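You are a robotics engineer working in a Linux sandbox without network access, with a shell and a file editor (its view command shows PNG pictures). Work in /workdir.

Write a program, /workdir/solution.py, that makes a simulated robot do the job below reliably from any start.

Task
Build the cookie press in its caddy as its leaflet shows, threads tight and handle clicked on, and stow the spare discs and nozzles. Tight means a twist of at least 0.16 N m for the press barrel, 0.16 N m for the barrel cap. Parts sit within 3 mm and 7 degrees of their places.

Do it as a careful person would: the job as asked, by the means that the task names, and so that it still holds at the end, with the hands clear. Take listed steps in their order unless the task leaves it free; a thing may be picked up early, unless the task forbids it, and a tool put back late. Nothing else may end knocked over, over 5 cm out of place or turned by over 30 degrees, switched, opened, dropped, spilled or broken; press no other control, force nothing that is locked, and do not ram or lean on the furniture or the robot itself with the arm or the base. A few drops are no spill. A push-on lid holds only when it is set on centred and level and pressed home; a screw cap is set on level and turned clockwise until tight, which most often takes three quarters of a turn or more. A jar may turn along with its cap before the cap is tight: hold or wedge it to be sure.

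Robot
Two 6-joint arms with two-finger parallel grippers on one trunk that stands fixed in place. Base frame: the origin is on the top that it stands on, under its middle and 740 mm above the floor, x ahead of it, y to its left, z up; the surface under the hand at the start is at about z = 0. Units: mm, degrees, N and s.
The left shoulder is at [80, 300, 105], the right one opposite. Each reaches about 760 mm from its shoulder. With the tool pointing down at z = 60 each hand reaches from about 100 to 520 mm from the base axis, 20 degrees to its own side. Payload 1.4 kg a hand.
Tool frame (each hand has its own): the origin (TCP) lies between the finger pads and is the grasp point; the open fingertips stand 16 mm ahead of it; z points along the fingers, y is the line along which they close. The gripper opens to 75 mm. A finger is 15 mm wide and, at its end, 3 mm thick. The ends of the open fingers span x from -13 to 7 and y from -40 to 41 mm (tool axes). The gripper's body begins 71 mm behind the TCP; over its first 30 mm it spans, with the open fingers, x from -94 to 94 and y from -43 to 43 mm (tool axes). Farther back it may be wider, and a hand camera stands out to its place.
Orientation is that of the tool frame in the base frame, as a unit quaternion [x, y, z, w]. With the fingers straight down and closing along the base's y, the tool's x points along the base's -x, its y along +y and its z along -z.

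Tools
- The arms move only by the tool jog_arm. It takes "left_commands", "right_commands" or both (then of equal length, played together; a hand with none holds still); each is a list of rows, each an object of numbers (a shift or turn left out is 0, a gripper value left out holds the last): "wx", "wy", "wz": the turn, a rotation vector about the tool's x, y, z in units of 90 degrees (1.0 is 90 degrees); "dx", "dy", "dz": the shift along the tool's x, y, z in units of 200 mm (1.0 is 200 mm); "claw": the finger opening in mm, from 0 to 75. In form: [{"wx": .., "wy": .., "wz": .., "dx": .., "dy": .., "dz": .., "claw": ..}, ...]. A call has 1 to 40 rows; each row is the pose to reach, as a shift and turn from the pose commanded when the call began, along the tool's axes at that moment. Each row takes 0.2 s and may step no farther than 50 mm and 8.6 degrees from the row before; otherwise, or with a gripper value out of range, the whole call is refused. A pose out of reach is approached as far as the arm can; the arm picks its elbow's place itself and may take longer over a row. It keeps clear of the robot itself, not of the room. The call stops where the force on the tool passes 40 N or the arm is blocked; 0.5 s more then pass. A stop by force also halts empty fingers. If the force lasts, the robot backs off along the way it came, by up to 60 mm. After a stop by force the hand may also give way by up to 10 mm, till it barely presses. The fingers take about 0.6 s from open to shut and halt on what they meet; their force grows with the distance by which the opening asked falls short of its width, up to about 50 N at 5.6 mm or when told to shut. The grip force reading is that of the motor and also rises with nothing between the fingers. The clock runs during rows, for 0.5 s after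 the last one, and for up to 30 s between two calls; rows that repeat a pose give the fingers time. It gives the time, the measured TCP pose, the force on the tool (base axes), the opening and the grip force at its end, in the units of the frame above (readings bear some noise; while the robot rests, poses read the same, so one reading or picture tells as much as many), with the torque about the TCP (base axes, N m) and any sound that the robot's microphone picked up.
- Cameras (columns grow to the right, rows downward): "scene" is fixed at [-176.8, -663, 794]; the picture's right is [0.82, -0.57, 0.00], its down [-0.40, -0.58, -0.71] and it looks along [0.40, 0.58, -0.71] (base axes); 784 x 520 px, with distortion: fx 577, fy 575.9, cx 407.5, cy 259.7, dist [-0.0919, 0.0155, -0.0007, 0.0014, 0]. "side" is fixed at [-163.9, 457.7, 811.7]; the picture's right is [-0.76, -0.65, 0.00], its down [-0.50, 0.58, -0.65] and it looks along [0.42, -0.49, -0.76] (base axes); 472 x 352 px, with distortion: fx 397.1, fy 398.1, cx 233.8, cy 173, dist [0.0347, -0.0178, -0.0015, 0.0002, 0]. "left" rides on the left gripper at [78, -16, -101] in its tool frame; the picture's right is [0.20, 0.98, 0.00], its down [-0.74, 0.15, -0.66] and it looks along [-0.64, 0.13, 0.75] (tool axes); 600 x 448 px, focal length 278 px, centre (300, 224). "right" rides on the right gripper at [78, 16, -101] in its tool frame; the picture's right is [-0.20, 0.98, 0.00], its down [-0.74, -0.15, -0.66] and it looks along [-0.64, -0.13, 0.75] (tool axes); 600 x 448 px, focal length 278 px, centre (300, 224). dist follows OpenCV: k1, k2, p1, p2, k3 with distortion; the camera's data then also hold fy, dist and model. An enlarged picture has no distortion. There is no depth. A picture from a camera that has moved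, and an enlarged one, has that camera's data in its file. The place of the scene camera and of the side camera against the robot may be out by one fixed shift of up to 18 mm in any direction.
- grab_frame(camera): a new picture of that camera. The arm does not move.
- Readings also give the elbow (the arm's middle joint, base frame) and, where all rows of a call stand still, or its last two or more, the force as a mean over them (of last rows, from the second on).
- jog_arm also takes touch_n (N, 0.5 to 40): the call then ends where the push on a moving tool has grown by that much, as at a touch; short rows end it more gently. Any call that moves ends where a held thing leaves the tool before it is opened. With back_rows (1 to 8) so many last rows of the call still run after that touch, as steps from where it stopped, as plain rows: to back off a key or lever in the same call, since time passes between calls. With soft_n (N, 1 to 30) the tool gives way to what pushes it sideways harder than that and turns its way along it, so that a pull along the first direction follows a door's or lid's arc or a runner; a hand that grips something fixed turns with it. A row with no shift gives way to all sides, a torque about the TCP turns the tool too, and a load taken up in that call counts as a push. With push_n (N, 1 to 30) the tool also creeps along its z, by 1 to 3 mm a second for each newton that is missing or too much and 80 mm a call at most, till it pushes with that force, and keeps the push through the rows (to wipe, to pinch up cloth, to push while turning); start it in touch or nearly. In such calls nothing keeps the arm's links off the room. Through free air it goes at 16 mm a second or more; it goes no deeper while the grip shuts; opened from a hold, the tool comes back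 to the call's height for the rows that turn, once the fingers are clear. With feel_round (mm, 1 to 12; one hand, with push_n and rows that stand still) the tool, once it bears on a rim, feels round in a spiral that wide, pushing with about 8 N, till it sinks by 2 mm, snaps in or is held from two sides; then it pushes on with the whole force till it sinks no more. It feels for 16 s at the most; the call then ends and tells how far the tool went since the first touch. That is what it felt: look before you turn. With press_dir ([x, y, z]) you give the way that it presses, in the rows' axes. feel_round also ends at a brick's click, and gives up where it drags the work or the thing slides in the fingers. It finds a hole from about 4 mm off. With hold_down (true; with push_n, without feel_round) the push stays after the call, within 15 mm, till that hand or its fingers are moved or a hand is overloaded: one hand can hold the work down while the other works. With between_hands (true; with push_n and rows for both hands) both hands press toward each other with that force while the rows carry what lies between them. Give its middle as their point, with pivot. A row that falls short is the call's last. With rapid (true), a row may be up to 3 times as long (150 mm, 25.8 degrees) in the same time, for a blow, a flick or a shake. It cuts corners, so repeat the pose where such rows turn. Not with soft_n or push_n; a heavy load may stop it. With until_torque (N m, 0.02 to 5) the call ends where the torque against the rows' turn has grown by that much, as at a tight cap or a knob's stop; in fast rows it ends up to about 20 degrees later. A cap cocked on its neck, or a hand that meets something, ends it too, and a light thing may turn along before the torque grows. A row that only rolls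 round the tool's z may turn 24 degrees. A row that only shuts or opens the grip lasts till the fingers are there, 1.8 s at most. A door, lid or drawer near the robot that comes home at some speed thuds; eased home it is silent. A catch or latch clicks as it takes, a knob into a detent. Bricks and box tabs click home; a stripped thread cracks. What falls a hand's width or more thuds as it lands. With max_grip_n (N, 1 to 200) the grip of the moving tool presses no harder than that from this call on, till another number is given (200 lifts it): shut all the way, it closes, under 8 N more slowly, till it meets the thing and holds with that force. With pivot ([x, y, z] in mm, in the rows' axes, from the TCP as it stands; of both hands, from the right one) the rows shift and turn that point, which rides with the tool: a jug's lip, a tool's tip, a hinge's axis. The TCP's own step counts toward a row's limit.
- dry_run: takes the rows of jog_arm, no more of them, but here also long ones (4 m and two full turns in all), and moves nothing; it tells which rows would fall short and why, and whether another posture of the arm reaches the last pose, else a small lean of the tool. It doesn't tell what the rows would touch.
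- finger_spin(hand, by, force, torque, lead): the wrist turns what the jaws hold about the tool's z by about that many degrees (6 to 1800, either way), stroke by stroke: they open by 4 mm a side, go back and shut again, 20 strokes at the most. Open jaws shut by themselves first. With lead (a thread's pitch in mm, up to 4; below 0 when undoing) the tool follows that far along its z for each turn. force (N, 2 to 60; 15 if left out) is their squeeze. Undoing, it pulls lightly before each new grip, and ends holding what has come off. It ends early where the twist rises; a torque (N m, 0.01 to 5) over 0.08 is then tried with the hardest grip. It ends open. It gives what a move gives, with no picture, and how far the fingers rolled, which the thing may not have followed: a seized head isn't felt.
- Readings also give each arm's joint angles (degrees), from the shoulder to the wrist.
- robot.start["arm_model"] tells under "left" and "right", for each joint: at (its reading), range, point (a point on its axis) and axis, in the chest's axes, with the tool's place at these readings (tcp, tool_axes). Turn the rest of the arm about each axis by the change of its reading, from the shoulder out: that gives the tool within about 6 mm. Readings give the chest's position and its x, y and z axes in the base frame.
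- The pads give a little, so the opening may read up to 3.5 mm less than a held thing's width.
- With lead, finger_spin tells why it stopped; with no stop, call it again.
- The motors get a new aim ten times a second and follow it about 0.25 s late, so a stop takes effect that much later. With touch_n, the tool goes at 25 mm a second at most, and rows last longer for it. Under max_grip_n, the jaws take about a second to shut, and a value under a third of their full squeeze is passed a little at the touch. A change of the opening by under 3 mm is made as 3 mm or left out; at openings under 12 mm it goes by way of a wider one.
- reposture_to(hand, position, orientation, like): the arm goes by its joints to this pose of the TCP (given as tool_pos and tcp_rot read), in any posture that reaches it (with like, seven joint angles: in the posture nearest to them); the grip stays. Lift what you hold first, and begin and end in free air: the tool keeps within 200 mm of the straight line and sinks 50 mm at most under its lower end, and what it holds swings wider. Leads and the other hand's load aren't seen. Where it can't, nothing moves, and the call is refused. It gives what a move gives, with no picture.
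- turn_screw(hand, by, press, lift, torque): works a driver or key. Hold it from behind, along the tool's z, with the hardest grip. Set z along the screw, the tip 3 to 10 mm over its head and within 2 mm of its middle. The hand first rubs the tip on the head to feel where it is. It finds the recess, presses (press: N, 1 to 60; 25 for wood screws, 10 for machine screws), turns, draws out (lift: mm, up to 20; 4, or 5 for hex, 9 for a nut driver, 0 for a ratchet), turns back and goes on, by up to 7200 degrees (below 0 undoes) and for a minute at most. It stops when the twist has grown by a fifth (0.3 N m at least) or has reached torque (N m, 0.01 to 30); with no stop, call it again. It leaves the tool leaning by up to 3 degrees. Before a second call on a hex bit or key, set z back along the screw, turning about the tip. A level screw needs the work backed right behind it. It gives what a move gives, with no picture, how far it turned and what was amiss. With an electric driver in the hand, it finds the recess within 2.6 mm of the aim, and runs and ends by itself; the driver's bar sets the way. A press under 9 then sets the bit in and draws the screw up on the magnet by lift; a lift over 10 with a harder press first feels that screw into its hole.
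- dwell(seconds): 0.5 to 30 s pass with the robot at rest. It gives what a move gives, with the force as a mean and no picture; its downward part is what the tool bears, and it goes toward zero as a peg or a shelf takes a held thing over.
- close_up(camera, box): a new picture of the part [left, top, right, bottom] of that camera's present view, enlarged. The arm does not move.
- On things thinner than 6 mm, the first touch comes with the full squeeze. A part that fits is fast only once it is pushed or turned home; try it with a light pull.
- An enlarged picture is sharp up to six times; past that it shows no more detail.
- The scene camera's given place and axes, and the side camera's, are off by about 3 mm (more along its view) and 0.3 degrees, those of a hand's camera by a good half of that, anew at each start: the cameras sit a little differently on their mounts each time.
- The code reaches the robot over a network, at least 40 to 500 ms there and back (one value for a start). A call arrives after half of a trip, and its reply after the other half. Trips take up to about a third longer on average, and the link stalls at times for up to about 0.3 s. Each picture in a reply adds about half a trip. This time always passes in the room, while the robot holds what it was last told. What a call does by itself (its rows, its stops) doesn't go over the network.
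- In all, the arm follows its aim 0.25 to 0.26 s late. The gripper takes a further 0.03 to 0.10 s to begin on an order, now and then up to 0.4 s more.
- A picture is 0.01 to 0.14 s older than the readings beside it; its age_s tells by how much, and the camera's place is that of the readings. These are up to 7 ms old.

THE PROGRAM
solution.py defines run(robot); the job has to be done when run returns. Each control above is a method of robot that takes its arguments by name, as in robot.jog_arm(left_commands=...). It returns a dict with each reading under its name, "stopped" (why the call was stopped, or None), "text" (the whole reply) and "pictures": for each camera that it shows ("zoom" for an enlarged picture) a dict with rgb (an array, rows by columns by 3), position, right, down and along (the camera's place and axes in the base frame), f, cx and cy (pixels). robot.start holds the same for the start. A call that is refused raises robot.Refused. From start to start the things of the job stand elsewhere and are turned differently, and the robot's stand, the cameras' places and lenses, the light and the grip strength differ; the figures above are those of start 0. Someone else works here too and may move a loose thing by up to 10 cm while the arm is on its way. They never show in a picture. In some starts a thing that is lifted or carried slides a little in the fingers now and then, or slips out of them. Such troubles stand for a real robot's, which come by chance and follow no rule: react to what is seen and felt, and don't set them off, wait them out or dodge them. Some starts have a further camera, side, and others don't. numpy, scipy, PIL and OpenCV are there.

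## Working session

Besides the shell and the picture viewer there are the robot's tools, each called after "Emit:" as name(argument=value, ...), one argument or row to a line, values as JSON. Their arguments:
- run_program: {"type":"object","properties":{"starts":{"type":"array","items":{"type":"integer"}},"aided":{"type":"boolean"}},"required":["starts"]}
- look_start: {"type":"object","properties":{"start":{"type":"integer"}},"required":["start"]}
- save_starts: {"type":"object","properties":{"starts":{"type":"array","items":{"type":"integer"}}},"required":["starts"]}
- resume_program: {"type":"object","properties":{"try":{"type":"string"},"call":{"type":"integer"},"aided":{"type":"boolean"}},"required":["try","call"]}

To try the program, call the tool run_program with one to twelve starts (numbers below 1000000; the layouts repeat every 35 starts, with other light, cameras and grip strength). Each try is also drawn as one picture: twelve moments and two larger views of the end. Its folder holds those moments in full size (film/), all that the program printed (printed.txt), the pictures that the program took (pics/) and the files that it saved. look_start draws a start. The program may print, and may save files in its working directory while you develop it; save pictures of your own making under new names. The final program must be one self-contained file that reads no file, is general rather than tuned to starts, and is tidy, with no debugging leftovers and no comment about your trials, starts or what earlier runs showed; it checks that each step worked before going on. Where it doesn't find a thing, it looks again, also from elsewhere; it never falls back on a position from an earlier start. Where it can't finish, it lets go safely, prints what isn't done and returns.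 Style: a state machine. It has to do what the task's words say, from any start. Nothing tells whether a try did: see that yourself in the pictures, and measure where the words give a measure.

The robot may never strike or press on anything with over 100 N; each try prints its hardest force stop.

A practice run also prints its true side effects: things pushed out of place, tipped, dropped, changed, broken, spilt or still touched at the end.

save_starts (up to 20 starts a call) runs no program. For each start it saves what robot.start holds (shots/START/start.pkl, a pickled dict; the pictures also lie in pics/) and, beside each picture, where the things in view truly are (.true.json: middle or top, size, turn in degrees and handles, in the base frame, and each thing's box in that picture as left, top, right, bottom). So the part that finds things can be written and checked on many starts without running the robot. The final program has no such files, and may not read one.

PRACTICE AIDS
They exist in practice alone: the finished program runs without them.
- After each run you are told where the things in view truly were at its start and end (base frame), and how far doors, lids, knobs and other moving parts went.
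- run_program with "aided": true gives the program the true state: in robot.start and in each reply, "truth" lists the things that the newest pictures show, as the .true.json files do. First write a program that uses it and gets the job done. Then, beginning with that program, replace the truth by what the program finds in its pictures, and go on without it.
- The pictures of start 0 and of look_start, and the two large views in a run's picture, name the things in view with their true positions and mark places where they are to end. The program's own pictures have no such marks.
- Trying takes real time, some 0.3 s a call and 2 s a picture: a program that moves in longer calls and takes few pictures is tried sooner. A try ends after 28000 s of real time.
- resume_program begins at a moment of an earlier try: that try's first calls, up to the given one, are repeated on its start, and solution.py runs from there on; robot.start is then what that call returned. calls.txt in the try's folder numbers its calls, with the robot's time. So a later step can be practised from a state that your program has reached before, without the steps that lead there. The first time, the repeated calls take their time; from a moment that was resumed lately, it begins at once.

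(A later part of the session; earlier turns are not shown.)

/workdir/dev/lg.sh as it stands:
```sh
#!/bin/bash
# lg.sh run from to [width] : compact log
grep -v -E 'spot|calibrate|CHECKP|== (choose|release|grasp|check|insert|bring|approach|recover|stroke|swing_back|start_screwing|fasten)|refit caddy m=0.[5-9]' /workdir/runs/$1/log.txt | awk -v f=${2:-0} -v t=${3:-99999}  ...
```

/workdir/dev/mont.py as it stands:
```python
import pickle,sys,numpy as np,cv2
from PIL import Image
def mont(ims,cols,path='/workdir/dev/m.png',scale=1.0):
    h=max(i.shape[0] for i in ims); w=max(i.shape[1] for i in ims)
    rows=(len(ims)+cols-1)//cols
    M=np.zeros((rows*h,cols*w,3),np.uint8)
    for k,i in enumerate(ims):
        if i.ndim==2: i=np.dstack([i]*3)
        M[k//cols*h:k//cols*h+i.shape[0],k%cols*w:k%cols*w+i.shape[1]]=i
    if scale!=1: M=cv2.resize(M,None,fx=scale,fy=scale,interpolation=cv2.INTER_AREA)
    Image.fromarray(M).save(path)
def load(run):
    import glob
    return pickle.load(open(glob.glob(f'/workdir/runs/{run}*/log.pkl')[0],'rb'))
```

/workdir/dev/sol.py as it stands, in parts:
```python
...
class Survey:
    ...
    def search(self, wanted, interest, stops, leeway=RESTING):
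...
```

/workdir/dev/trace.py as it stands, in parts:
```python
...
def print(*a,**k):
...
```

View /workdir/dev/m.png

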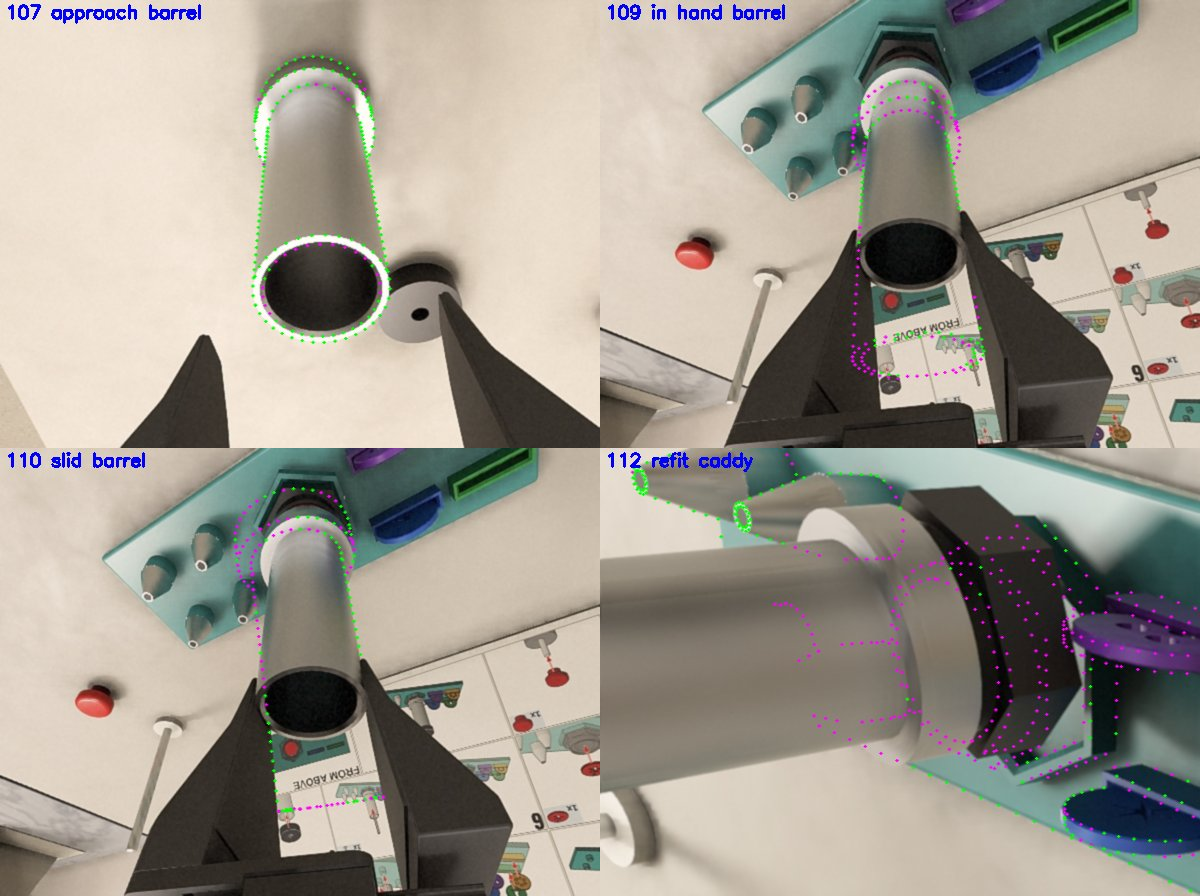

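```bash
cd /workdir/dev; cat > slides.py <<'EOF'
import re,glob,sys,numpy as np,collections
M=collections.defaultdict(list); n=0
for f in sorted(glob.glob('/workdir/runs/0*/log.txt')):
    run=f.split('/')[-2]
    if run[:3]<sys.argv[1]: continue
    fresh=False
    for l in open(f):
        if re.match(r'\d+\s+grasp \d',l): fresh=True
        if 'left the' in l or 'thud' in l: print(run,l.strip()[:150])
        m=re.search(r'\[(\d+)\] in hand (\w+) m=([\d.]+) moved \[(.*?)\] err \[(.*?)\] tilt (\d+)',l)
        if m and fresh:
            fresh=False; n+=1; mv=np.array(m[4].split(),float); e=np.array(m[5].split(),float); d=mv[:3]-e
            M[m[2]].append(float(m[3]))
            if np.linalg.norm(d[:2])>4.5 or abs(d[2])>6 or np.abs(mv[3:]).max()>3 or min(abs(int(m[6])-k) for k in(0,90,180))>4: print(run,m[1],m[2],m[3],'true slide',d.round(1),'rot',mv[3:],'tilt',m[6])
print(n)
for k,v in M.items(): print(k,np.sort(v))
EOF
python slides.py 023
```

```text
023_start3 36 barrel 0.67 true slide [ 3.3  5.4 -0.2] rot [ 3.3 -0.9 -0.1] tilt 1
023_start5 53 barrel 0.75 true slide [-1.7 -4.3  2.9] rot [-1.2  0.9  0. ] tilt 0
023_start5 260 !! stopped: stopped in row 26 (left hand): the held thing left the tool; the commanded pose is now the measured one None
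024_start16 89 ring 0.32 true slide [-0.8  2.6 -0.8] rot [8.1 1.9 0.3] tilt 0
024_start16 112 red 0.43 true slide [-1.3 -0.6  1.8] rot [ 1.8 -2.4 -0. ] tilt 8
024_start16 463 !! stopped: stopped in row 5 (left hand): the held thing left the tool; the commanded pose is now the measured one None
024_start28 107 barrel 0.23 true slide [  3.2 -21.1  -0.1] rot [-2.3 -0.8 -0. ] tilt 40
028_start1 7 cap 0.60 true slide [4.  2.3 2.9] rot [-0.5 -0.6  0. ] tilt 2
029_start24 109 barrel 0.43 true slide [ -3.6   3.7 -44.5] rot [ 2.1  4.4 -0.1] tilt 1
182
ring [0.32 0.4  0.41 0.42 0.44 0.45 0.46 0.48 0.48 0.48 0.51 0.51 0.51 0.53
 0.53 0.56]
red [0.43 0.58 0.63 0.64 0.64 0.66 0.68 0.68 0.68 0.7  0.71 0.71 0.72 0.72
 0.73 0.73 0.73]
barrel [0.23 0.43 0.64 0.65 0.67 0.67 0.68 0.68 0.7  0.7  0.71 0.71 0.72 0.72
 0.73 0.73 0.73 0.73 0.73 0.73 0.74 0.75 0.76 0.77 0.79 0.81 0.81]
green [0.23 0.24 0.31 0.35 0.36 0.37 0.38 0.39 0.43 0.44 0.48 0.52 0.52]
blue [0.28 0.35 0.35 0.38 0.39 0.39 0.43 0.45 0.49 0.5  0.5  0.52 0.54]
yellow [0.4  0.41 0.43 0.44 0.45 0.46 0.48 0.51 0.53 0.55 0.55 0.59 0.65]
purple [0.34 0.36 0.39 0.39 0.4  0.42 0.42 0.43 0.43 0.44 0.45 0.49 0.51]
nozzle [0.58 0.58 0.59 0.61 0.61 0.62 0.62 0.62 0.62 0.63 0.63 0.63 0.64 0.64
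 0.65 0.66 0.66 0.67 0.67 0.68 0.68 0.68 0.7  0.76 0.76 0.77 0.77 0.78
 0.79 0.79 0.8  0.8  0.81 0.82 0.82 0.83 0.84 0.84 0.84 0.84 0.85 0.85
 0.85 0.85 0.86 0.86 0.86]
plunger [0.61 0.68 0.78 0.8  0.81 0.81 0.82 0.82 0.82 0.83 0.83 0.84 0.84 0.85]
cap [0.6  0.67 0.76 0.78 0.79]
handle [0.42 0.44 0.45 0.46]
```

```bash
cd /workdir; dev/lg.sh 023_start5 245 275 | head -12; echo; n=$(grep '\[107\]' runs/024_start28/log.txt | cut -d' ' -f1); dev/lg.sh 024_start28 $((n-12)) $((n+25)) | head -14; echo; dev/lg.sh 024_start16 452 490 | head; cd dev; python - <<'EOF'
import numpy as np
from PIL import Image
from mont import mont
L=[('029_start24',26),('029_start24',42),('029_start24',46),('024_start28',107),('024_start28',108),('028_start1',17)]
mont([np.array(Image.open(f'../runs/{r}/d{i:03d}.jpg')) for r,i in L],3,scale=0.85)
EOF
```

```text
246 [55] refit caddy m=0.09 moved [0 -2.4 0.9 0.5 -0.7 2.9] 
246 !! the caddy is not where it was
247 == seek barrel
251 plan barrel left lean 20 final 24 from [249.3 -2.5 33 ]
253 [58] approach barrel m=0.75 moved [-0.1 0.1 0.1] err [-0.6 0 0.6] tilt 0 incaddy [0 0 95]
259 grasp 41.1 [0.3 0.2 -0.8 -0.1 -0.2 -0.1]
260 stroke [0 -99 728] z -5.1 Tz 0.0 d pose is now the measured one 
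260 !! the barrel could not be turned
260 !! stopped: stopped in row 26 (left hand): the held thing left the tool; the commanded pose is now the measured one None
262 plan barrel left lean 20 final 24 from [251.3 -1.4 33 ]
264 [60] approach barrel m=0.23 moved [0.3 0 0.6] err [-173.7 83.6 70.1] tilt 94 incaddy [-55 186.7 26 ]
274 grasp 0.0 [0.4 -0.6 1.7 -0.2 -0.2 0.1]

304 [105] check red m=0.55 off [0.7 0.6 0.9 -0.9 -1.4 0 ] err [0.9 0.7 0.6] tilt 0 incaddy [0 0 41]
304 plan barrel right lean -60 stop [375 -444.2 0 ] 128 from [403.2 -404.2 27.5]
307 [106] approach barrel m=0.69 moved [1.3 -2.2 1.8] err [1.4 -2 0.1] tilt 93 incaddy [252.5 58.8 25 ]
313 grasp 41.0 [0.5 0.2 -0.5 -0.1 -0.2 -0.1]
316 [107] in hand barrel m=0.23 moved [2.7 -3.7 2.1 -2.3 -0.8 0 ] err [-0.5 17.4 2.2] tilt 40 incaddy [355.4 79 134 ]
316 [108] slid barrel m=0.55 moved [6.3 -24.5 -5.2 -19.6 -3.6 -0.4] err [0.3 15.1 -8.4] tilt 40 incaddy [355.4 79 134 ]
316 == replan barrel
318 [109] in hand barrel m=0.66 moved [-1.2 2.5 -2.3 0.4 -0.2 -0.2] err [-6.7 19.8 -5.2] tilt 20 incaddy [224.9 110 130 ]
318 == set_down barrel
325 plan barrel right lean 20 final 23 from [410 -316 0]
327 [110] approach barrel m=0.25 moved [13.4 5.7 1.4] err [-8.4 46 0.9] tilt 0 incaddy [246.6 128.5 63 ]
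327 !! the barrel part is not where it was
328 == seek barrel
341 plan barrel right lean 20 final 24 from [435.2 -356.8 0 ]

462 grasp 42.1 [-0.4 0.4 -2.4 -0.2 -0.3 -0.3]
463 !! the left arm was stopped
463 !! stopped: stopped in row 5 (left hand): the held thing left the tool; the commanded pose is now the measured one None
465 == seek barrel
469 plan barrel left lean -45 stop [235 27.1 0 ] 126 from [181.8 -106.7 27.5]
472 [119] approach barrel m=0.77 moved [2.9 1.4 -0.6] err [3.6 1.9 -0.7] tilt 93 incaddy [23.8 -127.8 25 ]
481 grasp 41.0 [-0.6 0.2 -1.4 -0.1 0 -0.1]
484 [120] in hand barrel m=0.71 moved [-0.4 0 0.6 0.1 0.2 0 ] err [2.9 0.3 2 ] tilt 0 incaddy [-58.7 -112.3 131 ]
484 == set_down barrel
490 plan barrel right lean 20 final 25 from [235 27.1 0 ]
```

View /workdir/dev/m.png

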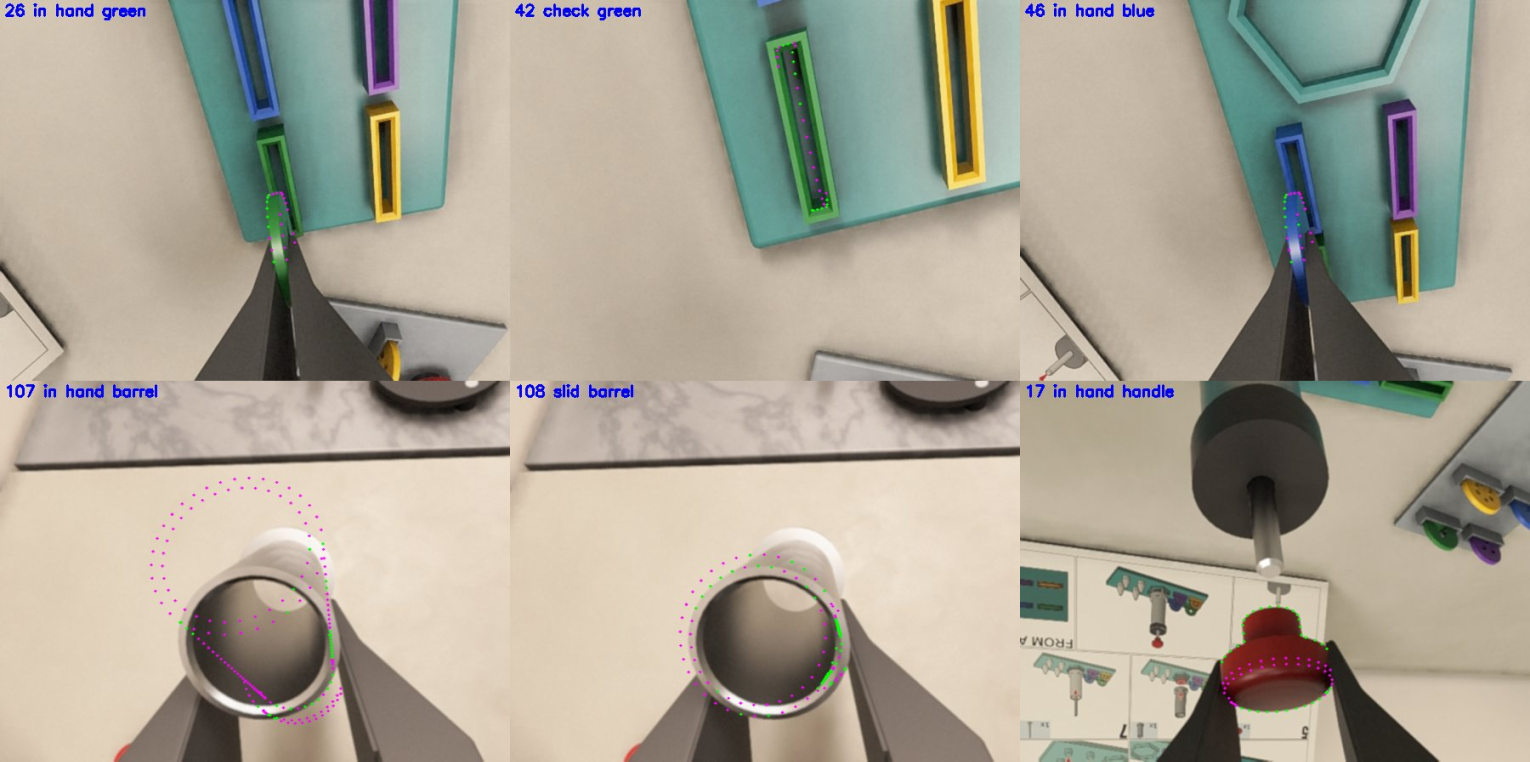

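```bash
cd /workdir; echo "-- 7"; grep -E 'plan nozzle|!!' runs/029_start7/log.txt | grep -v CHECK | sed 's/  */ /g' | cut -c1-190 | awk '$1>215 && $1<345' | head -24; echo "-- 8"; grep -E 'spot ring' runs/029_start8/log.txt | cut -c1-90 | head -8; echo "-- 0/27/6"; for s in 0 27 6; do grep -B3 -E 'cannot reach|was stopped|not where' runs/029_start$s/log.txt | grep -v -E 'CHECK|choose' | sed 's/  */ /g' | cut -c1-150; grep -E 'short|stopped:' runs/029_start$s/log.txt | cut -c1-200; done
```

```text
-- 7
220 plan nozzle left lean 0 final 11 from [419. 306.2 0. ]
252 plan nozzle left lean 0 final 21 from [-10.5 202.2 0. ]
255 !! Setback: the left arm was stopped
255 !! short: row 1 (row 1: the arm would meet the robot's body; short by 10.0 mm and 0.0 degrees)
257 plan nozzle left lean -15 final 45 from [ -6.1 204.7 0. ]
260 !! Setback: the left arm was stopped
260 !! short: row 1 (row 1: the arm would meet the robot's body; short by 9.0 mm and 0.0 degrees)
262 plan nozzle left lean -30 final 49 from [ -6.2 205.6 0. ]
267 !! Setback: the left arm was stopped
267 !! short: row 1 (row 1: the arm would meet the robot's body; short by 10.0 mm and 0.0 degrees)
269 plan nozzle left lean -15 final 53 from [ -8. 203.8 0. ]
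301 !! Setback: there is no way to take the nozzle part to its place
301 plan nozzle left lean -30 final 55 from [138.4 361.9 0. ]
303 !! Setback: the nozzle part is not where it was
317 plan nozzle left lean 0 final 29 from [110.7 410. 0. ]
320 !! Setback: the left arm was stopped
320 !! short: row 1 (row 1: the arm would meet the robot's body; short by 10.0 mm and 0.0 degrees)
322 plan nozzle left lean 0 final 34 from [113.6 411.5 0. ]
325 !! Setback: the left arm was stopped
325 !! short: row 1 (row 1: the arm would meet the robot's body; short by 10.0 mm and 1.0 degrees)
327 plan nozzle left lean -15 final 51 from [114.3 411.8 0. ]
330 !! Setback: the left arm was stopped
330 !! short: row 1 (row 1: the arm would meet the robot's body; short by 5.0 mm and 0.0 degrees)
332 plan nozzle left lean -30 final 57 from [113.4 411.1 0. ]
-- 8
40    [16] spot ring m=0.53 score 0.57 at [ 563.  -640.4   -0.5] err [ 3.3 -1.7 -0.5] tilt
46    [20] spot ring m=0.54 score 0.24 at [ 562.2 -641.6   -0.4] err [ 2.5 -2.9 -0.4] tilt
61    [27] spot ring m=0.58 score 0.58 at [ 559.7 -640.5   -0.9] err [ 0.  -1.7 -0.9] tilt
282    [86] spot ring m=0.52 score 0.62 at [ 557.7 -640.5   -1.1] err [-3.  -1.9 -1.1] til
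297    [87] spot ring m=0.54 score 0.62 at [ 563.7 -639.4   -0.8] err [ 2.9 -0.8 -0.8] til
310    [88] spot ring m=0.58 score 0.60 at [ 557.6 -640.3   -0.8] err [-3.2 -1.7 -0.8] til
319    [89] spot ring m=0.55 score 0.53 at [ 558.9 -641.5   -1.4] err [-1.8 -2.9 -1.4] til
339    [90] spot ring m=0.55 score 0.52 at [ 560.8 -643.9   -1.2] err [ 0.1 -5.3 -1.2] til
-- 0/27/6
148 down 4.0 [-1.5 0.7 0.4 0.5 0.4 0.1] [ 4. -7.9 2.6] 
149 down -5.0 [-1.8 1.2 -1.9 -0.1 0.2 0.2] [ 2.2 -1.5 2.8] 
149 == release blue t=323.2 real=475
151 !! Setback: the left arm cannot reach there
--
293 plan nozzle left lean 0 stop [165. 39.8 0. ] 79 from [153.8 334.1 0. ]
295 [88] approach nozzle m=0.80 moved [-2.9 0.1 0.7] err [-2.5 2.6 0.7] tilt 0 incaddy [-423.8 -289.7 20. ]
295 == grasp nozzle t=None real=851
297 !! Setback: the left arm was stopped
297 !! short: row 1 (row 1: the arm would meet the robot's body; short by 6.0 mm and 0.0 degrees)
174 == approach nozzle t=None real=540
174 plan nozzle right lean 0 final 9 from [ 154.6 -467.3 0. ]
176 [59] approach nozzle m=0.10 moved [ -0.1 -19.8 0.4] err [-0.2 70.8 0.4] tilt 0 incaddy [ 37.7 -142.8 20. ]
176 !! Setback: the nozzle part is not where it was
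--
287 [86] approach ring m=0.64 moved [-1.3 -1.4 -0.1] err [ 1.1 -2.2 -0.1] tilt 0 incaddy [ 303.8 -222.3 14. ]
287 == grasp ring t=None real=826
296 grasp 50.7 [-0.6 0.2 -0.4 0. -0. 0. ]
296 !! Setback: the right arm cannot reach there
148 [44] approach yellow m=0.59 moved [-0.2 -0.5 1.3] err [0.1 5.9 1.3] tilt 90 incaddy [115.6 207.2 26. ]
148 == grasp yellow t=None real=508
161 grasp 3.0 [ 0.3 -0.5 2.7 -0.1 -0.1 0. ]
161 !! Setback: the right arm cannot reach there
--
283 == approach nozzle t=None real=808
283 plan nozzle right lean 0 final 13 from [115.9 -2.4 0. ]
285 [77] approach nozzle m=0.12 moved [-19.2 6.6 0.1] err [-296.6 42.9 -13.9] tilt 0 incaddy [64.9 24.1 34. ]
285 !! Setback: the nozzle part is not where it was
```

View /workdir/runs/029_start8/film/00.png

```text
The path /workdir/runs/029_start8/film/00.png does not exist. Please provide a valid path.
```

```bash
cd /workdir; wc -l src/*.py dev/*.py | tail -60; cat dev/mk.sh; cat /tmp/ed.py; ls runs | tail
```

```text
    81 dev/base.py
    53 dev/cad.py
    27 dev/cal.py
    33 dev/cal2.py
    39 dev/cal3.py
    32 dev/ck.py
    34 dev/dims.py
     5 dev/dm.py
    43 dev/e1.py
     7 dev/e1b.py
    23 dev/e2.py
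    25 dev/e3.py
    33 dev/e4.py
     9 dev/e5.py
    33 dev/fake.py
    17 dev/kin.py
    16 dev/lay.py
    10 dev/ld.py
    14 dev/mont.py
     5 dev/n1.py
    20 dev/n2.py
    11 dev/n3.py
     4 dev/nostow.py
    60 dev/parts.py
    11 dev/pnp.py
    86 dev/proto.py
    13 dev/q1.py
    21 dev/q2.py
    10 dev/q3.py
    12 dev/rs.py
    20 dev/selfc.py
    16 dev/slides.py
  2081 dev/sol.py
    15 dev/t.py
    15 dev/t1.py
    29 dev/t2.py
     6 dev/t3.py
     5 dev/t4.py
    10 dev/t5.py
     8 dev/t6.py
    23 dev/t_dr.py
    23 dev/t_fi.py
    11 dev/t_k.py
    16 dev/t_plan.py
    22 dev/t_sp.py
    14 dev/t_sw.py
    69 dev/trace.py
    14 dev/u1.py
    35 dev/util.py
   115 dev/vis.py
    62 dev/vis0.py
    28 dev/x1.py
     7 dev/x2.py
     9 dev/x3.py
    21 dev/x4.py
    26 dev/x5.py
    30 dev/x6.py
    21 dev/x7.py
    30 dev/x8.py
  5649 total
#!/bin/bash
# mk.sh [extra dev files] -> solution.py ; always refreshes dev/sol.py (library only)
cd /workdir; cat src/*.py > dev/sol.py
cat dev/sol.py > solution.py; for f in "$@"; do cat dev/$f >> solution.py; done
def sub(path,a,b,count=1):
    p='/workdir/'+path; s=open(p).read()
    assert s.count(a)>=1, (path,'missing',a[:60])
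    assert count==0 or s.count(a)==count, (path,'count',s.count(a),a[:60])
    open(p,'w').write(s.replace(a,b))
027_start1
028_start1
029_start0
029_start19
029_start2
029_start24
029_start27
029_start6
029_start7
029_start8
```

```bash
cd /workdir; cat src/a_geom.py src/b_vision.py
```

```text
"""Builds the cookie press in its caddy and stows the spare discs and nozzles.

Lengths are in mm, angles in degrees and poses are 4 x 4 matrices in the base frame.
Things are found by fitting their edges in the pictures; the job itself is the state
machine in class Job at the end of this file.
"""
from collections import namedtuple

import cv2
import numpy as np
from scipy import ndimage
from scipy.sparse.csgraph import dijkstra
from scipy.spatial import ConvexHull
from scipy.spatial.transform import Rotation

# ---------------------------------------------------------------- poses

X, Y, Z = 0, 1, 2


def shift(x=0.0, y=0.0, z=0.0):
    offset = np.stack(np.broadcast_arrays(x, y, z), -1)
    pose = np.tile(np.eye(4), offset.shape[:-1] + (1, 1))
    pose[..., :3, 3] = offset
    return pose


def turn(axis, angle):
    angle = np.radians(angle)
    a, b = (axis + 1) % 3, (axis + 2) % 3
    pose = np.tile(np.eye(4), np.shape(angle) + (1, 1))
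    pose[..., a, a] = pose[..., b, b] = np.cos(angle)
    pose[..., b, a], pose[..., a, b] = np.sin(angle), -np.sin(angle)
    return pose


def frame(axes, origin):
    pose = np.eye(4)
    left, _, right = np.linalg.svd(axes)
    pose[:3, :3], pose[:3, 3] = left @ right, origin
    return pose


def invert(pose):
    return np.linalg.inv(pose)


def carry(pose, points):
    """The points of a frame, told in the frame that the pose is given in."""
    return np.asarray(points, float) @ np.swapaxes(pose[..., :3, :3], -1, -2) + pose[..., None, :3, 3]


def nudge(pose, twist):
    """Shifts the pose by twist[:3] and turns it about its origin by twist[3:]."""
    moved = pose.copy()
    moved[:3, :3] = Rotation.from_rotvec(np.radians(twist[3:])).as_matrix() @ pose[:3, :3]
    moved[:3, 3] += twist[:3]
    return moved


def twist_between(start, end):
    spin = Rotation.from_matrix(end[:3, :3] @ start[:3, :3].T).as_rotvec()
    return np.r_[end[:3, 3] - start[:3, 3], np.degrees(spin)]


def length(vector):
    return np.linalg.norm(vector, axis=-1)


def unit(vector):
    return vector / np.maximum(length(vector), 1e-9)[..., None]


def angle_between(a, b):
    return np.degrees(np.arccos(np.clip((unit(a) * unit(b)).sum(-1), -1, 1)))


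def heading(vector):
    return np.degrees(np.arctan2(vector[..., 1], vector[..., 0]))


def wrap(angle, period=360.0):
    return (angle + period / 2) % period - period / 2


def grid(*axes):
    return np.stack(np.meshgrid(*axes, indexing='ij'), -1).reshape(-1, len(axes))


# ---------------------------------------------------------------- pictures and edge fitting

PAINTS = {
    'table': (180, 180, 180), 'teal': (68, 152, 155), 'green': (42, 125, 50), 'blue': (38, 85, 205),
    'yellow': (222, 190, 42), 'purple': (120, 55, 190), 'red': (190, 30, 32), 'black': (45, 45, 50),
    'slate': (125, 132, 145), 'grey': (140, 140, 140), 'white': (230, 230, 230), 'steel': (150, 150, 150),
}
PAINT_NAMES = list(PAINTS)
PAINT_RGB = np.array(list(PAINTS.values()), float)
GLOSSY = np.isin(PAINT_NAMES, ('grey', 'white', 'steel'))

Fit = namedtuple('Fit', 'pose match spread')


def tones(rgb):
    """Two hue channels and one of brightness, none of which depends on the exposure."""
    red, green, blue = np.moveaxis(rgb, -1, 0)
    total = red + green + blue + 30
    return np.stack([(red - green) / total, 0.58 * (2 * blue - red - green) / total,
                     0.25 * np.log(total)], -1).astype(np.float32)


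class View:
    """A picture and the true pose of its camera."""

    def __init__(self, picture, pose):
        self.pose, self.eye = pose, pose[:3, 3]
        self.rgb = cv2.GaussianBlur(picture['rgb'].astype(np.float32), (0, 0), 0.7)
        self.tones = tones(self.rgb)
        self.size = np.array(self.rgb.shape[1::-1])
        self.focal = np.array([picture['f'], picture.get('fy', picture['f'])])
        self.centre = np.array([picture['cx'], picture['cy']]) - 0.5
        self.distortion = np.array(picture.get('dist', np.zeros(5)), float)
        self.slopes = {}

    def move(self, by):
        self.pose = by @ self.pose
        self.eye = self.pose[:3, 3]

    def project(self, points):
        local = (points - self.eye) @ self.pose[:3, :3]
        flat = np.clip(local[..., :2] / np.maximum(local[..., 2:], 1e-3), -1.5, 1.5)
        if self.distortion.any():
            k1, k2, p1, p2, k3 = self.distortion
            x, y, r2 = flat[..., 0], flat[..., 1], (flat * flat).sum(-1)
            gain = np.maximum(1 + r2 * (k1 + r2 * (k2 + r2 * k3)), 0.7)
            flat = np.stack([x * gain + 2 * p1 * x * y + p2 * (r2 + 2 * x * x),
                             y * gain + 2 * p2 * x * y + p1 * (r2 + 2 * y * y)], -1)
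        return flat * self.focal + self.centre

    def trace(self, pose, points, tangents):
        """Where the points of an edge lie in the picture, and the edge's normals there."""
        pixels = self.project(carry(pose, points))
        return pixels, unit(self.project(carry(pose, points + 0.1 * tangents)) - pixels) @ [[0, 1], [-1, 0]]

    def rays(self, pixels):
        flat = ((np.asarray(pixels, float) - self.centre) / self.focal).reshape(-1, 1, 2)
        flat = cv2.undistortPoints(flat, np.eye(3), self.distortion)[:, 0]
        return unit(np.c_[flat, np.ones(len(flat))] @ self.pose[:3, :3].T)

    def at_height(self, pixels, height):
        rays = self.rays(pixels)
        return self.eye + rays * ((height - self.eye[2]) / np.minimum(rays[:, 2:], -0.02))

    def holds(self, pixels, border=3):
        return ((pixels > border) & (pixels < self.size - 1 - border)).all(-1)

    def scale(self, point):
        """Pixels to the millimetre at that point."""
        return self.focal[0] / max((point - self.eye) @ self.pose[:3, 2], 30)

    def pick(self, image, pixels):
        spot = np.clip(pixels.round().astype(int), 0, self.size - 1)
        return image[spot[..., 1], spot[..., 0]]

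    def slope(self, blur):
        if blur not in self.slopes:
            soft = cv2.GaussianBlur(self.tones, (0, 0), blur)
            slope = np.dstack([cv2.Sobel(soft, -1, 1, 0), cv2.Sobel(soft, -1, 0, 1)]) * (blur / 8)
            slope /= length(slope)[..., None] + 0.006
            slope[[0, -1]] = slope[:, [0, -1]] = 0
            self.slopes[blur] = slope
        return self.slopes[blur]


def peaks(scores, places, apart, count):
    """The indices of the best scores whose places lie apart."""
    left, found = np.argsort(-scores), []
    while len(left) and len(found) < count:
        found.append(left[0])
        left = left[length(places[left] - places[left[0]]) > apart]
    return found


def share(values, counted):
    return ((values * counted).sum(-1) + 0.5) / (counted.sum(-1) + 1)


def grown(mask, reach):
    return ndimage.distance_transform_edt(~mask) <= reach if mask.any() else mask


def closed(mask, reach):
    return ndimage.binary_fill_holes(~grown(~grown(mask, reach), reach))


class Shape:
    """Edges to look for, convex solids that hide them and blocks for the arms to keep off."""

    def __init__(self):
        self.points, self.tangents, self.cones, self.solids, self.blocks = [], [], [], [], []
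        self.corners = np.zeros((0, 3))

    def line(self, start, end, step=6.0):
        count = max(int(length(end - start) / step), 1)
        self.points.append(start + (end - start) * np.linspace(0, 1, count + 2)[1:-1, None])
        self.tangents.append(np.tile(unit(end - start), (count, 1)))

    def loop(self, corners, step=6.0):
        for start, end in zip(corners, np.roll(corners, 1, 0)):
            self.line(start, end, step)

    def circle(self, radius, z, x=0.0, y=0.0):
        points = polygon(radius, z, int(10 + 1.2 * radius))
        self.points.append(points + [x, y, 0])
        self.tangents.append(np.cross([0, 0, 1], points) / radius)

    def cone(self, start, end, radii, step=4.0):
        """A round body, whose outline depends on where it is seen from."""
        start, end = np.array(start, float), np.array(end, float)
        self.cones.append((start, end, radii, max(int(length(end - start) / step), 2)))

    def solid(self, corners, paint):
        middle = corners.mean(0)
        faces = np.unique(ConvexHull(corners).equations.round(4), axis=0)
        self.solids.append((faces, middle, length(corners - middle).max(), PAINT_NAMES.index(paint)))
        self.enclose(corners)

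    def enclose(self, corners):
        self.corners = np.vstack([self.corners, corners])
        self.low, self.high = self.corners.min(0), self.corners.max(0)
        self.middle, self.reach = (self.low + self.high) / 2, length(self.high - self.low) / 2

    def block(self, bottom, top, radius=0.0, half=(0.0, 0.0), at=(0.0, 0.0)):
        self.blocks.append((*at, (bottom + top) / 2, *half, (top - bottom) / 2, radius))

    def lathe(self, profile, paint, rims=None, x=0.0, y=0.0):
        """A convex turned body from its (radius, z) pairs."""
        for radius, z in profile if rims is None else [profile[i] for i in rims]:
            self.circle(radius, z, x, y)
        for (r0, z0), (r1, z1) in zip(profile, profile[1:]):
            self.cone((x, y, z0), (x, y, z1), (r0, r1))
        self.solid(np.vstack([polygon(r, z, 28) + [x, y, 0] for r, z in profile]), paint)

    def walls(self, loops, paint):
        """A closed wall whose cross section runs through the corners of the loops."""
        for i in range(len(loops[0])):
            self.solid(np.vstack([loop[[i - 1, i]] for loop in loops]), paint)

    def include(self, other, pose):
        self.points += [carry(pose, points) for points in other.points]
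        self.tangents += [tangents @ pose[:3, :3].T for tangents in other.tangents]
        self.cones += [(*carry(pose, [start, end]), radii, count) for start, end, radii, count in other.cones]
        self.solids += [(faces @ invert(pose), carry(pose, [middle])[0], radius, paint)
                        for faces, middle, radius, paint in other.solids]
        self.enclose(carry(pose, other.corners))

    def edges(self, eye):
        points, tangents = list(self.points), list(self.tangents)
        for start, end, (r0, r1), count in self.cones:
            axis = unit(end - start)
            along = (eye - start) @ axis
            out = eye - start - along * axis
            cosine = (r0 + (r1 - r0) * along / length(end - start)) / max(length(out), 1e-9)
            for side in (1, -1) if abs(cosine) < 1 else ():
                spoke = cosine * unit(out) + side * np.sqrt(1 - cosine ** 2) * np.cross(axis, unit(out))
                a, b = start + r0 * spoke, end + r1 * spoke
                points.append(a + (b - a) * np.linspace(0, 1, count + 2)[1:-1, None])
                tangents.append(np.tile(unit(b - a), (count, 1)))
        return np.vstack(points), np.vstack(tangents)

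    def distance(self, points):
        """Signed distance of points (in the shape's frame) from its blocks."""
        blocks = np.array(self.blocks)
        off = np.abs(points[..., None, :] - blocks[:, :3]) - blocks[:, 3:6]
        across = length(np.maximum(off[..., :2], 0)) + np.minimum(off[..., :2].max(-1), 0) - blocks[:, 6]
        outside = np.hypot(np.maximum(across, 0), np.maximum(off[..., 2], 0))
        return (outside + np.minimum(np.maximum(across, off[..., 2]), 0)).min(-1)


def polygon(radius, z, count, phase=0.0):
    angles = np.radians(phase + np.arange(count) * 360 / count)
    return np.c_[radius * np.cos(angles), radius * np.sin(angles), np.full(count, z)]


def hexagon(apothem, z):
    return polygon(apothem / np.cos(np.pi / 6), z, 6, 30)


def rectangle(half_x, half_y, z, x=0.0, y=0.0):
    return np.array([[-1, -1, 0], [1, -1, 0], [1, 1, 0], [-1, 1, 0]]) * [half_x, half_y, 0] + [x, y, float(z)]


def cast(scene, eye, rays):
    """How far unit rays go in a scene of (shape, pose), and the paint and light where they end."""
    far, paint, light = np.full(len(rays), np.inf), np.zeros(len(rays), int), np.ones(len(rays))
    for shape, pose in scene:
        origin, local = (eye - pose[:3, 3]) @ pose[:3, :3], rays @ pose[:3, :3]
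        to_middle = shape.middle - origin
        if not (to_middle @ to_middle - (local @ to_middle) ** 2 < shape.reach ** 2).any():
            continue
        for faces, middle, radius, coat in shape.solids:
            to_middle = middle - origin
            near = np.flatnonzero(to_middle @ to_middle - (local @ to_middle) ** 2 < radius ** 2)
            if not len(near):
                continue
            slant = local[near] @ faces[:, :3].T
            depth = -(faces[:, :3] @ origin + faces[:, 3]) / np.where(np.abs(slant) < 1e-9, 1e-9, slant)
            inward = np.where(slant <= -1e-9, depth, -1e9)
            enter, leave = inward.max(1), np.where(slant > -1e-9, depth, 1e9).min(1)
            hit = (enter > 0) & (enter < leave) & (enter < far[near])
            upward = faces[inward[hit].argmax(1), :3] @ pose[2, :3]
            near = near[hit]
            far[near], paint[near], light[near] = enter[hit], coat, 0.5 + 0.5 * np.clip(upward, 0, 1)
    return far, paint, light


def outline(shape, pose, view, scene, border=3):
    """The shape's edge points that the view should show, with their tangents and the changes of tone across them."""
    points, tangents = shape.edges((view.eye - pose[:3, 3]) @ pose[:3, :3])
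    framed = view.holds(view.project(carry(pose, points)), border)
    points, tangents = points[framed], tangents[framed]
    sights = carry(pose, points) - view.eye
    rays, depth = unit(sights), length(sights)
    step = np.maximum(1.2 / view.focal[0], 0.3 / depth)
    aside = step[:, None] * unit(np.cross(rays, tangents @ pose[:3, :3].T))
    far, paint, light = cast([(shape, pose)] + scene, view.eye, unit(np.vstack([rays - aside, rays + aside])))
    before, after = tones(PAINT_RGB[paint] * light[:, None]).reshape(2, -1, 3)
    glossy = GLOSSY[paint].reshape(2, -1).any(0)
    shown = far.reshape(2, -1).max(0) > depth * (1 - 2 * step) - 1.5
    shown &= glossy | (length(after - before) > 0.05)
    return points[shown], tangents[shown], np.where(glossy[:, None], 0, unit(after - before))[shown]


def thinned(edges, count):
    some = np.unique(np.linspace(0, len(edges[0]) - 1, count).astype(int))
    return [column[some] for column in edges]


def edge_scores(view, blur, pixels, normals, change):
    """How well the picture's slopes agree with edges at these pixels."""
    slope = view.pick(view.slope(blur), pixels)
    across = slope[..., :3] * normals[..., :1] + slope[..., 3:] * normals[..., 1:]
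    along = slope[..., 3:] * normals[..., :1] - slope[..., :3] * normals[..., 1:]
    fitting = np.where(change.any(-1), np.maximum((across * change).sum(-1), 0) ** 2, (across ** 2).sum(-1))
    return fitting - 0.5 * (along ** 2).sum(-1)


def nearest_edges(view, pixels, normals, change, width):
    """For each point the way along its normal to a fitting crisp edge, and how sure that edge is."""
    span = int(np.ceil(2.5 * width))
    across = pixels[:, None] + np.arange(-span - 5, span + 6)[:, None] * normals[:, None]
    along = (normals @ [[0, 1], [-1, 0]])[:, None]
    rgb, tone = (np.mean([cv2.remap(image, (across + k * along).astype(np.float32), None, cv2.INTER_LINEAR,
                                    borderMode=cv2.BORDER_REPLICATE) for k in (-1.5, 0, 1.5)], 0)
                 for image in (view.rgb, view.tones))
    steep = length(rgb[:, 2:] - rgb[:, :-2]) / 2
    left, mid, right = steep[:, 3:-5], steep[:, 4:-4], steep[:, 5:-3]
    crisp = np.maximum(mid - np.minimum(steep[:, :-8], steep[:, 8:]), 0)
    peak = np.clip(0.5 * (left - right) / np.minimum(left - 2 * mid + right, -1e-6), -1, 1)
    offsets = np.arange(-span, span + 1) + peak
    agree = np.clip((unit(tone[:, 7:-3] - tone[:, 3:-7]) * change[:, None]).sum(-1), 0, 1) ** 3
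    weight = ((mid >= left) & (mid > right)) * np.where(change.any(1)[:, None], agree, 1)
    weight = weight * crisp ** 2 / (crisp ** 2 + 30) * np.exp(-0.5 * (offsets / width) ** 2)
    total = weight.sum(1) + 1e-9
    return (weight * offsets).sum(1) / total, total / (total + 0.15)


def slide(shape, pose, view, scene, reach, count=1):
    """Slides the shape across the view to where its edges fit best; gives pairs of score and pose."""
    edges = outline(shape, pose, view, scene)
    if len(edges[0]) < 10:
        return [(-1.0, pose)]
    points, tangents, change = thinned(edges, 140)
    pixels, normals = view.trace(pose, points, tangents)
    scale = view.scale(carry(pose, points).mean(0))
    step = max(1.5, reach * scale / 16)
    steps = np.arange(-16, 17) * step
    moves = grid(steps, steps)
    moves = moves[length(moves) <= reach * scale + 1]
    scores = edge_scores(view, round(1.4 * step) / 2, pixels + moves[:, None], normals, change).mean(1)
    return [(scores[best], shift(*view.pose[:3, :2] @ moves[best] / scale) @ pose)
            for best in peaks(scores, moves, 2.5 * step, count)]


def align(shape, start, views, scene, prior, leeway, axes=np.eye(3), widths=(7, 5, 3.5, 2.5, 1.7, 1.2, 1.0)):
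    """Draws the shape onto its edges; leeway is how far the prior pose may be out, along and about the axes."""
    to_axes = np.kron(np.eye(2), axes.T) / np.asarray(leeway, float)[:, None]
    stiffness, pose = to_axes.T @ to_axes, start
    for width in widths:
        outlines = [(view, outline(shape, pose, view, scene)) for view in views]
        outlines = [(view, edges) for view, edges in outlines if len(edges[0])]
        if sum(len(edges[0]) for _, edges in outlines) < 12:
            return Fit(start, 0.0, invert(stiffness))
        for _ in range(3):
            normal, pull, sureness = stiffness, stiffness @ twist_between(pose, prior), []
            for view, (points, tangents, change) in outlines:
                places = carry(pose, points)
                pixels, normals = view.trace(pose, points, tangents)
                offsets, sure = nearest_edges(view, pixels, normals, change, width)
                by_shift = np.stack([((view.project(places + 0.1 * way) - pixels) * normals).sum(1) * 10
                                     for way in np.eye(3)], 1)
                slopes = np.c_[by_shift, np.radians(np.cross(places - pose[:3, 3], by_shift))]
                weight = sure / (0.5 * width + 1.0) ** 2
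                normal = normal + slopes.T @ (slopes * weight[:, None])
                pull = pull + slopes.T @ (weight * offsets)
                sureness.append(sure)
            pose = nudge(pose, np.linalg.solve(normal, pull))
    return Fit(pose, np.concatenate(sureness).mean(), invert(normal))


class Overview(View):
    """A wide view of the table, sorted into what the robot hides, what is bare and what stands out."""

    def __init__(self, picture, pose, hand, balls, radii):
        super().__init__(picture, pose)
        lattice = grid(*(np.arange(1.5, size, 4) for size in self.size[::-1]))[:, ::-1]
        self.lattice_rays = self.rays(lattice)
        along = self.lattice_rays @ (balls - self.eye).T
        on_arms = ((along > 0) & (length(balls - self.eye) ** 2 - along ** 2 < radii ** 2)).any(1)
        self.clear = ~grown(self.covered(hand) | self.spread(on_arms), 7)
        soft = cv2.GaussianBlur(self.tones, (0, 0), 0.8)
        steep = length(np.dstack([cv2.Sobel(soft, -1, 1, 0), cv2.Sobel(soft, -1, 0, 1)])) / 8
        ground = self.at_height(lattice, 0)
        plain = self.pick(self.clear & (steep < 0.004), lattice) & (np.abs(ground[:, X] - 315) < 365)
        off = soft - np.median(self.pick(soft, lattice)[plain if plain.any() else slice(None)], 0)
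        self.hues = off[..., :2]
        self.busy = self.clear & ((steep > 0.011) | (length(self.hues) > 0.07) | (off[..., 2] < -0.2))
        self.explain([])

    def spread(self, marks):
        marks = marks.reshape(-1, len(np.arange(1.5, self.size[0], 4))).astype(np.uint8)
        return cv2.resize(marks, tuple(self.size), interpolation=cv2.INTER_NEAREST) > 0

    def covered(self, scene):
        return self.spread(np.isfinite(cast(scene, self.eye, self.lattice_rays)[0]))

    def explain(self, scene):
        """Sets the known shapes apart from the strange ones."""
        self.known = grown(self.covered(scene), 6)
        self.strange = self.busy & ~self.known
        self.solid = closed(self.strange, 7) & ~self.known & self.clear

    def shows(self, pixels):
        return self.holds(pixels) & self.pick(self.clear, pixels)

    def sweep(self, shape, rest, spots, turns):
        """Tries the resting shape at each spot; gives the best score there and the pose that has it."""
        centred = shift(*-carry(rest, [shape.middle])[0, :2]) @ rest
        away = spots - self.eye
        scores, poses = np.zeros(len(spots)), np.zeros((len(spots), 4, 4))
        bands = (9 * np.arctan2(length(away[:, :2]), self.eye[Z])).astype(int)
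        for band in np.unique(bands):
            members = np.flatnonzero(bands == band)
            places = shift(*spots[members].T) @ turn(Z, heading(away[members]))
            typical = length(self.project(spots[members]) - self.centre).argmin()
            blur = np.clip(round(0.1 * shape.reach * self.scale(spots[members[typical]])) / 2, 1, 4)
            for angle in turns:
                tried = places @ (turn(Z, angle) @ centred)
                score = self.rate(shape, tried, typical, blur)
                better = score > scores[members]
                scores[members[better]], poses[members[better]] = score[better], tried[better]
        return scores, poses

    def rate(self, shape, poses, typical, blur):
        """Scores poses that look much like the typical one, by their edges and by what lies inside and outside."""
        edges = outline(shape, poses[typical], self, [], -1e6)
        if len(edges[0]) < 10:
            return np.zeros(len(poses))
        points, tangents, change = thinned(edges, 44)
        pixels, normals = self.trace(poses, points, tangents)
        shown = self.shows(pixels) & ~self.pick(self.known, pixels)
        sharp = (edge_scores(self, blur, pixels, normals, change) * shown).sum(1) / np.maximum(shown.sum(1), 1)
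        gap = 5 + 11 * self.scale(poses[typical, :3, 3])
        around = np.concatenate([pixels - gap * normals, pixels + gap * normals], 1)
        apart = length(around[typical, :, None] - pixels[typical]).min(1) > 0.9 * gap
        around = around[:, apart & np.isinf(cast([(shape, poses[typical])], self.eye, self.rays(around[typical]))[0])]
        within = pixels + np.resize([0.1, 0.3, 0.6], len(points))[:, None] * (pixels.mean(1, keepdims=True) - pixels)
        hues = tones(PAINT_RGB[cast([(shape, poses[typical])], self.eye, self.rays(within[typical]))[1]])[:, :2]
        alike = np.exp(-(length(self.pick(self.hues, within) - hues) / (0.12 + 0.7 * length(hues))) ** 2)
        return ((sharp + 0.2) * np.minimum(shown.mean(1) / 0.8, 1) * share(alike, shown)
                * share(self.pick(self.solid, within), shown) ** 2
                * share(~self.pick(self.solid, around), self.shows(around)) ** 3)
```

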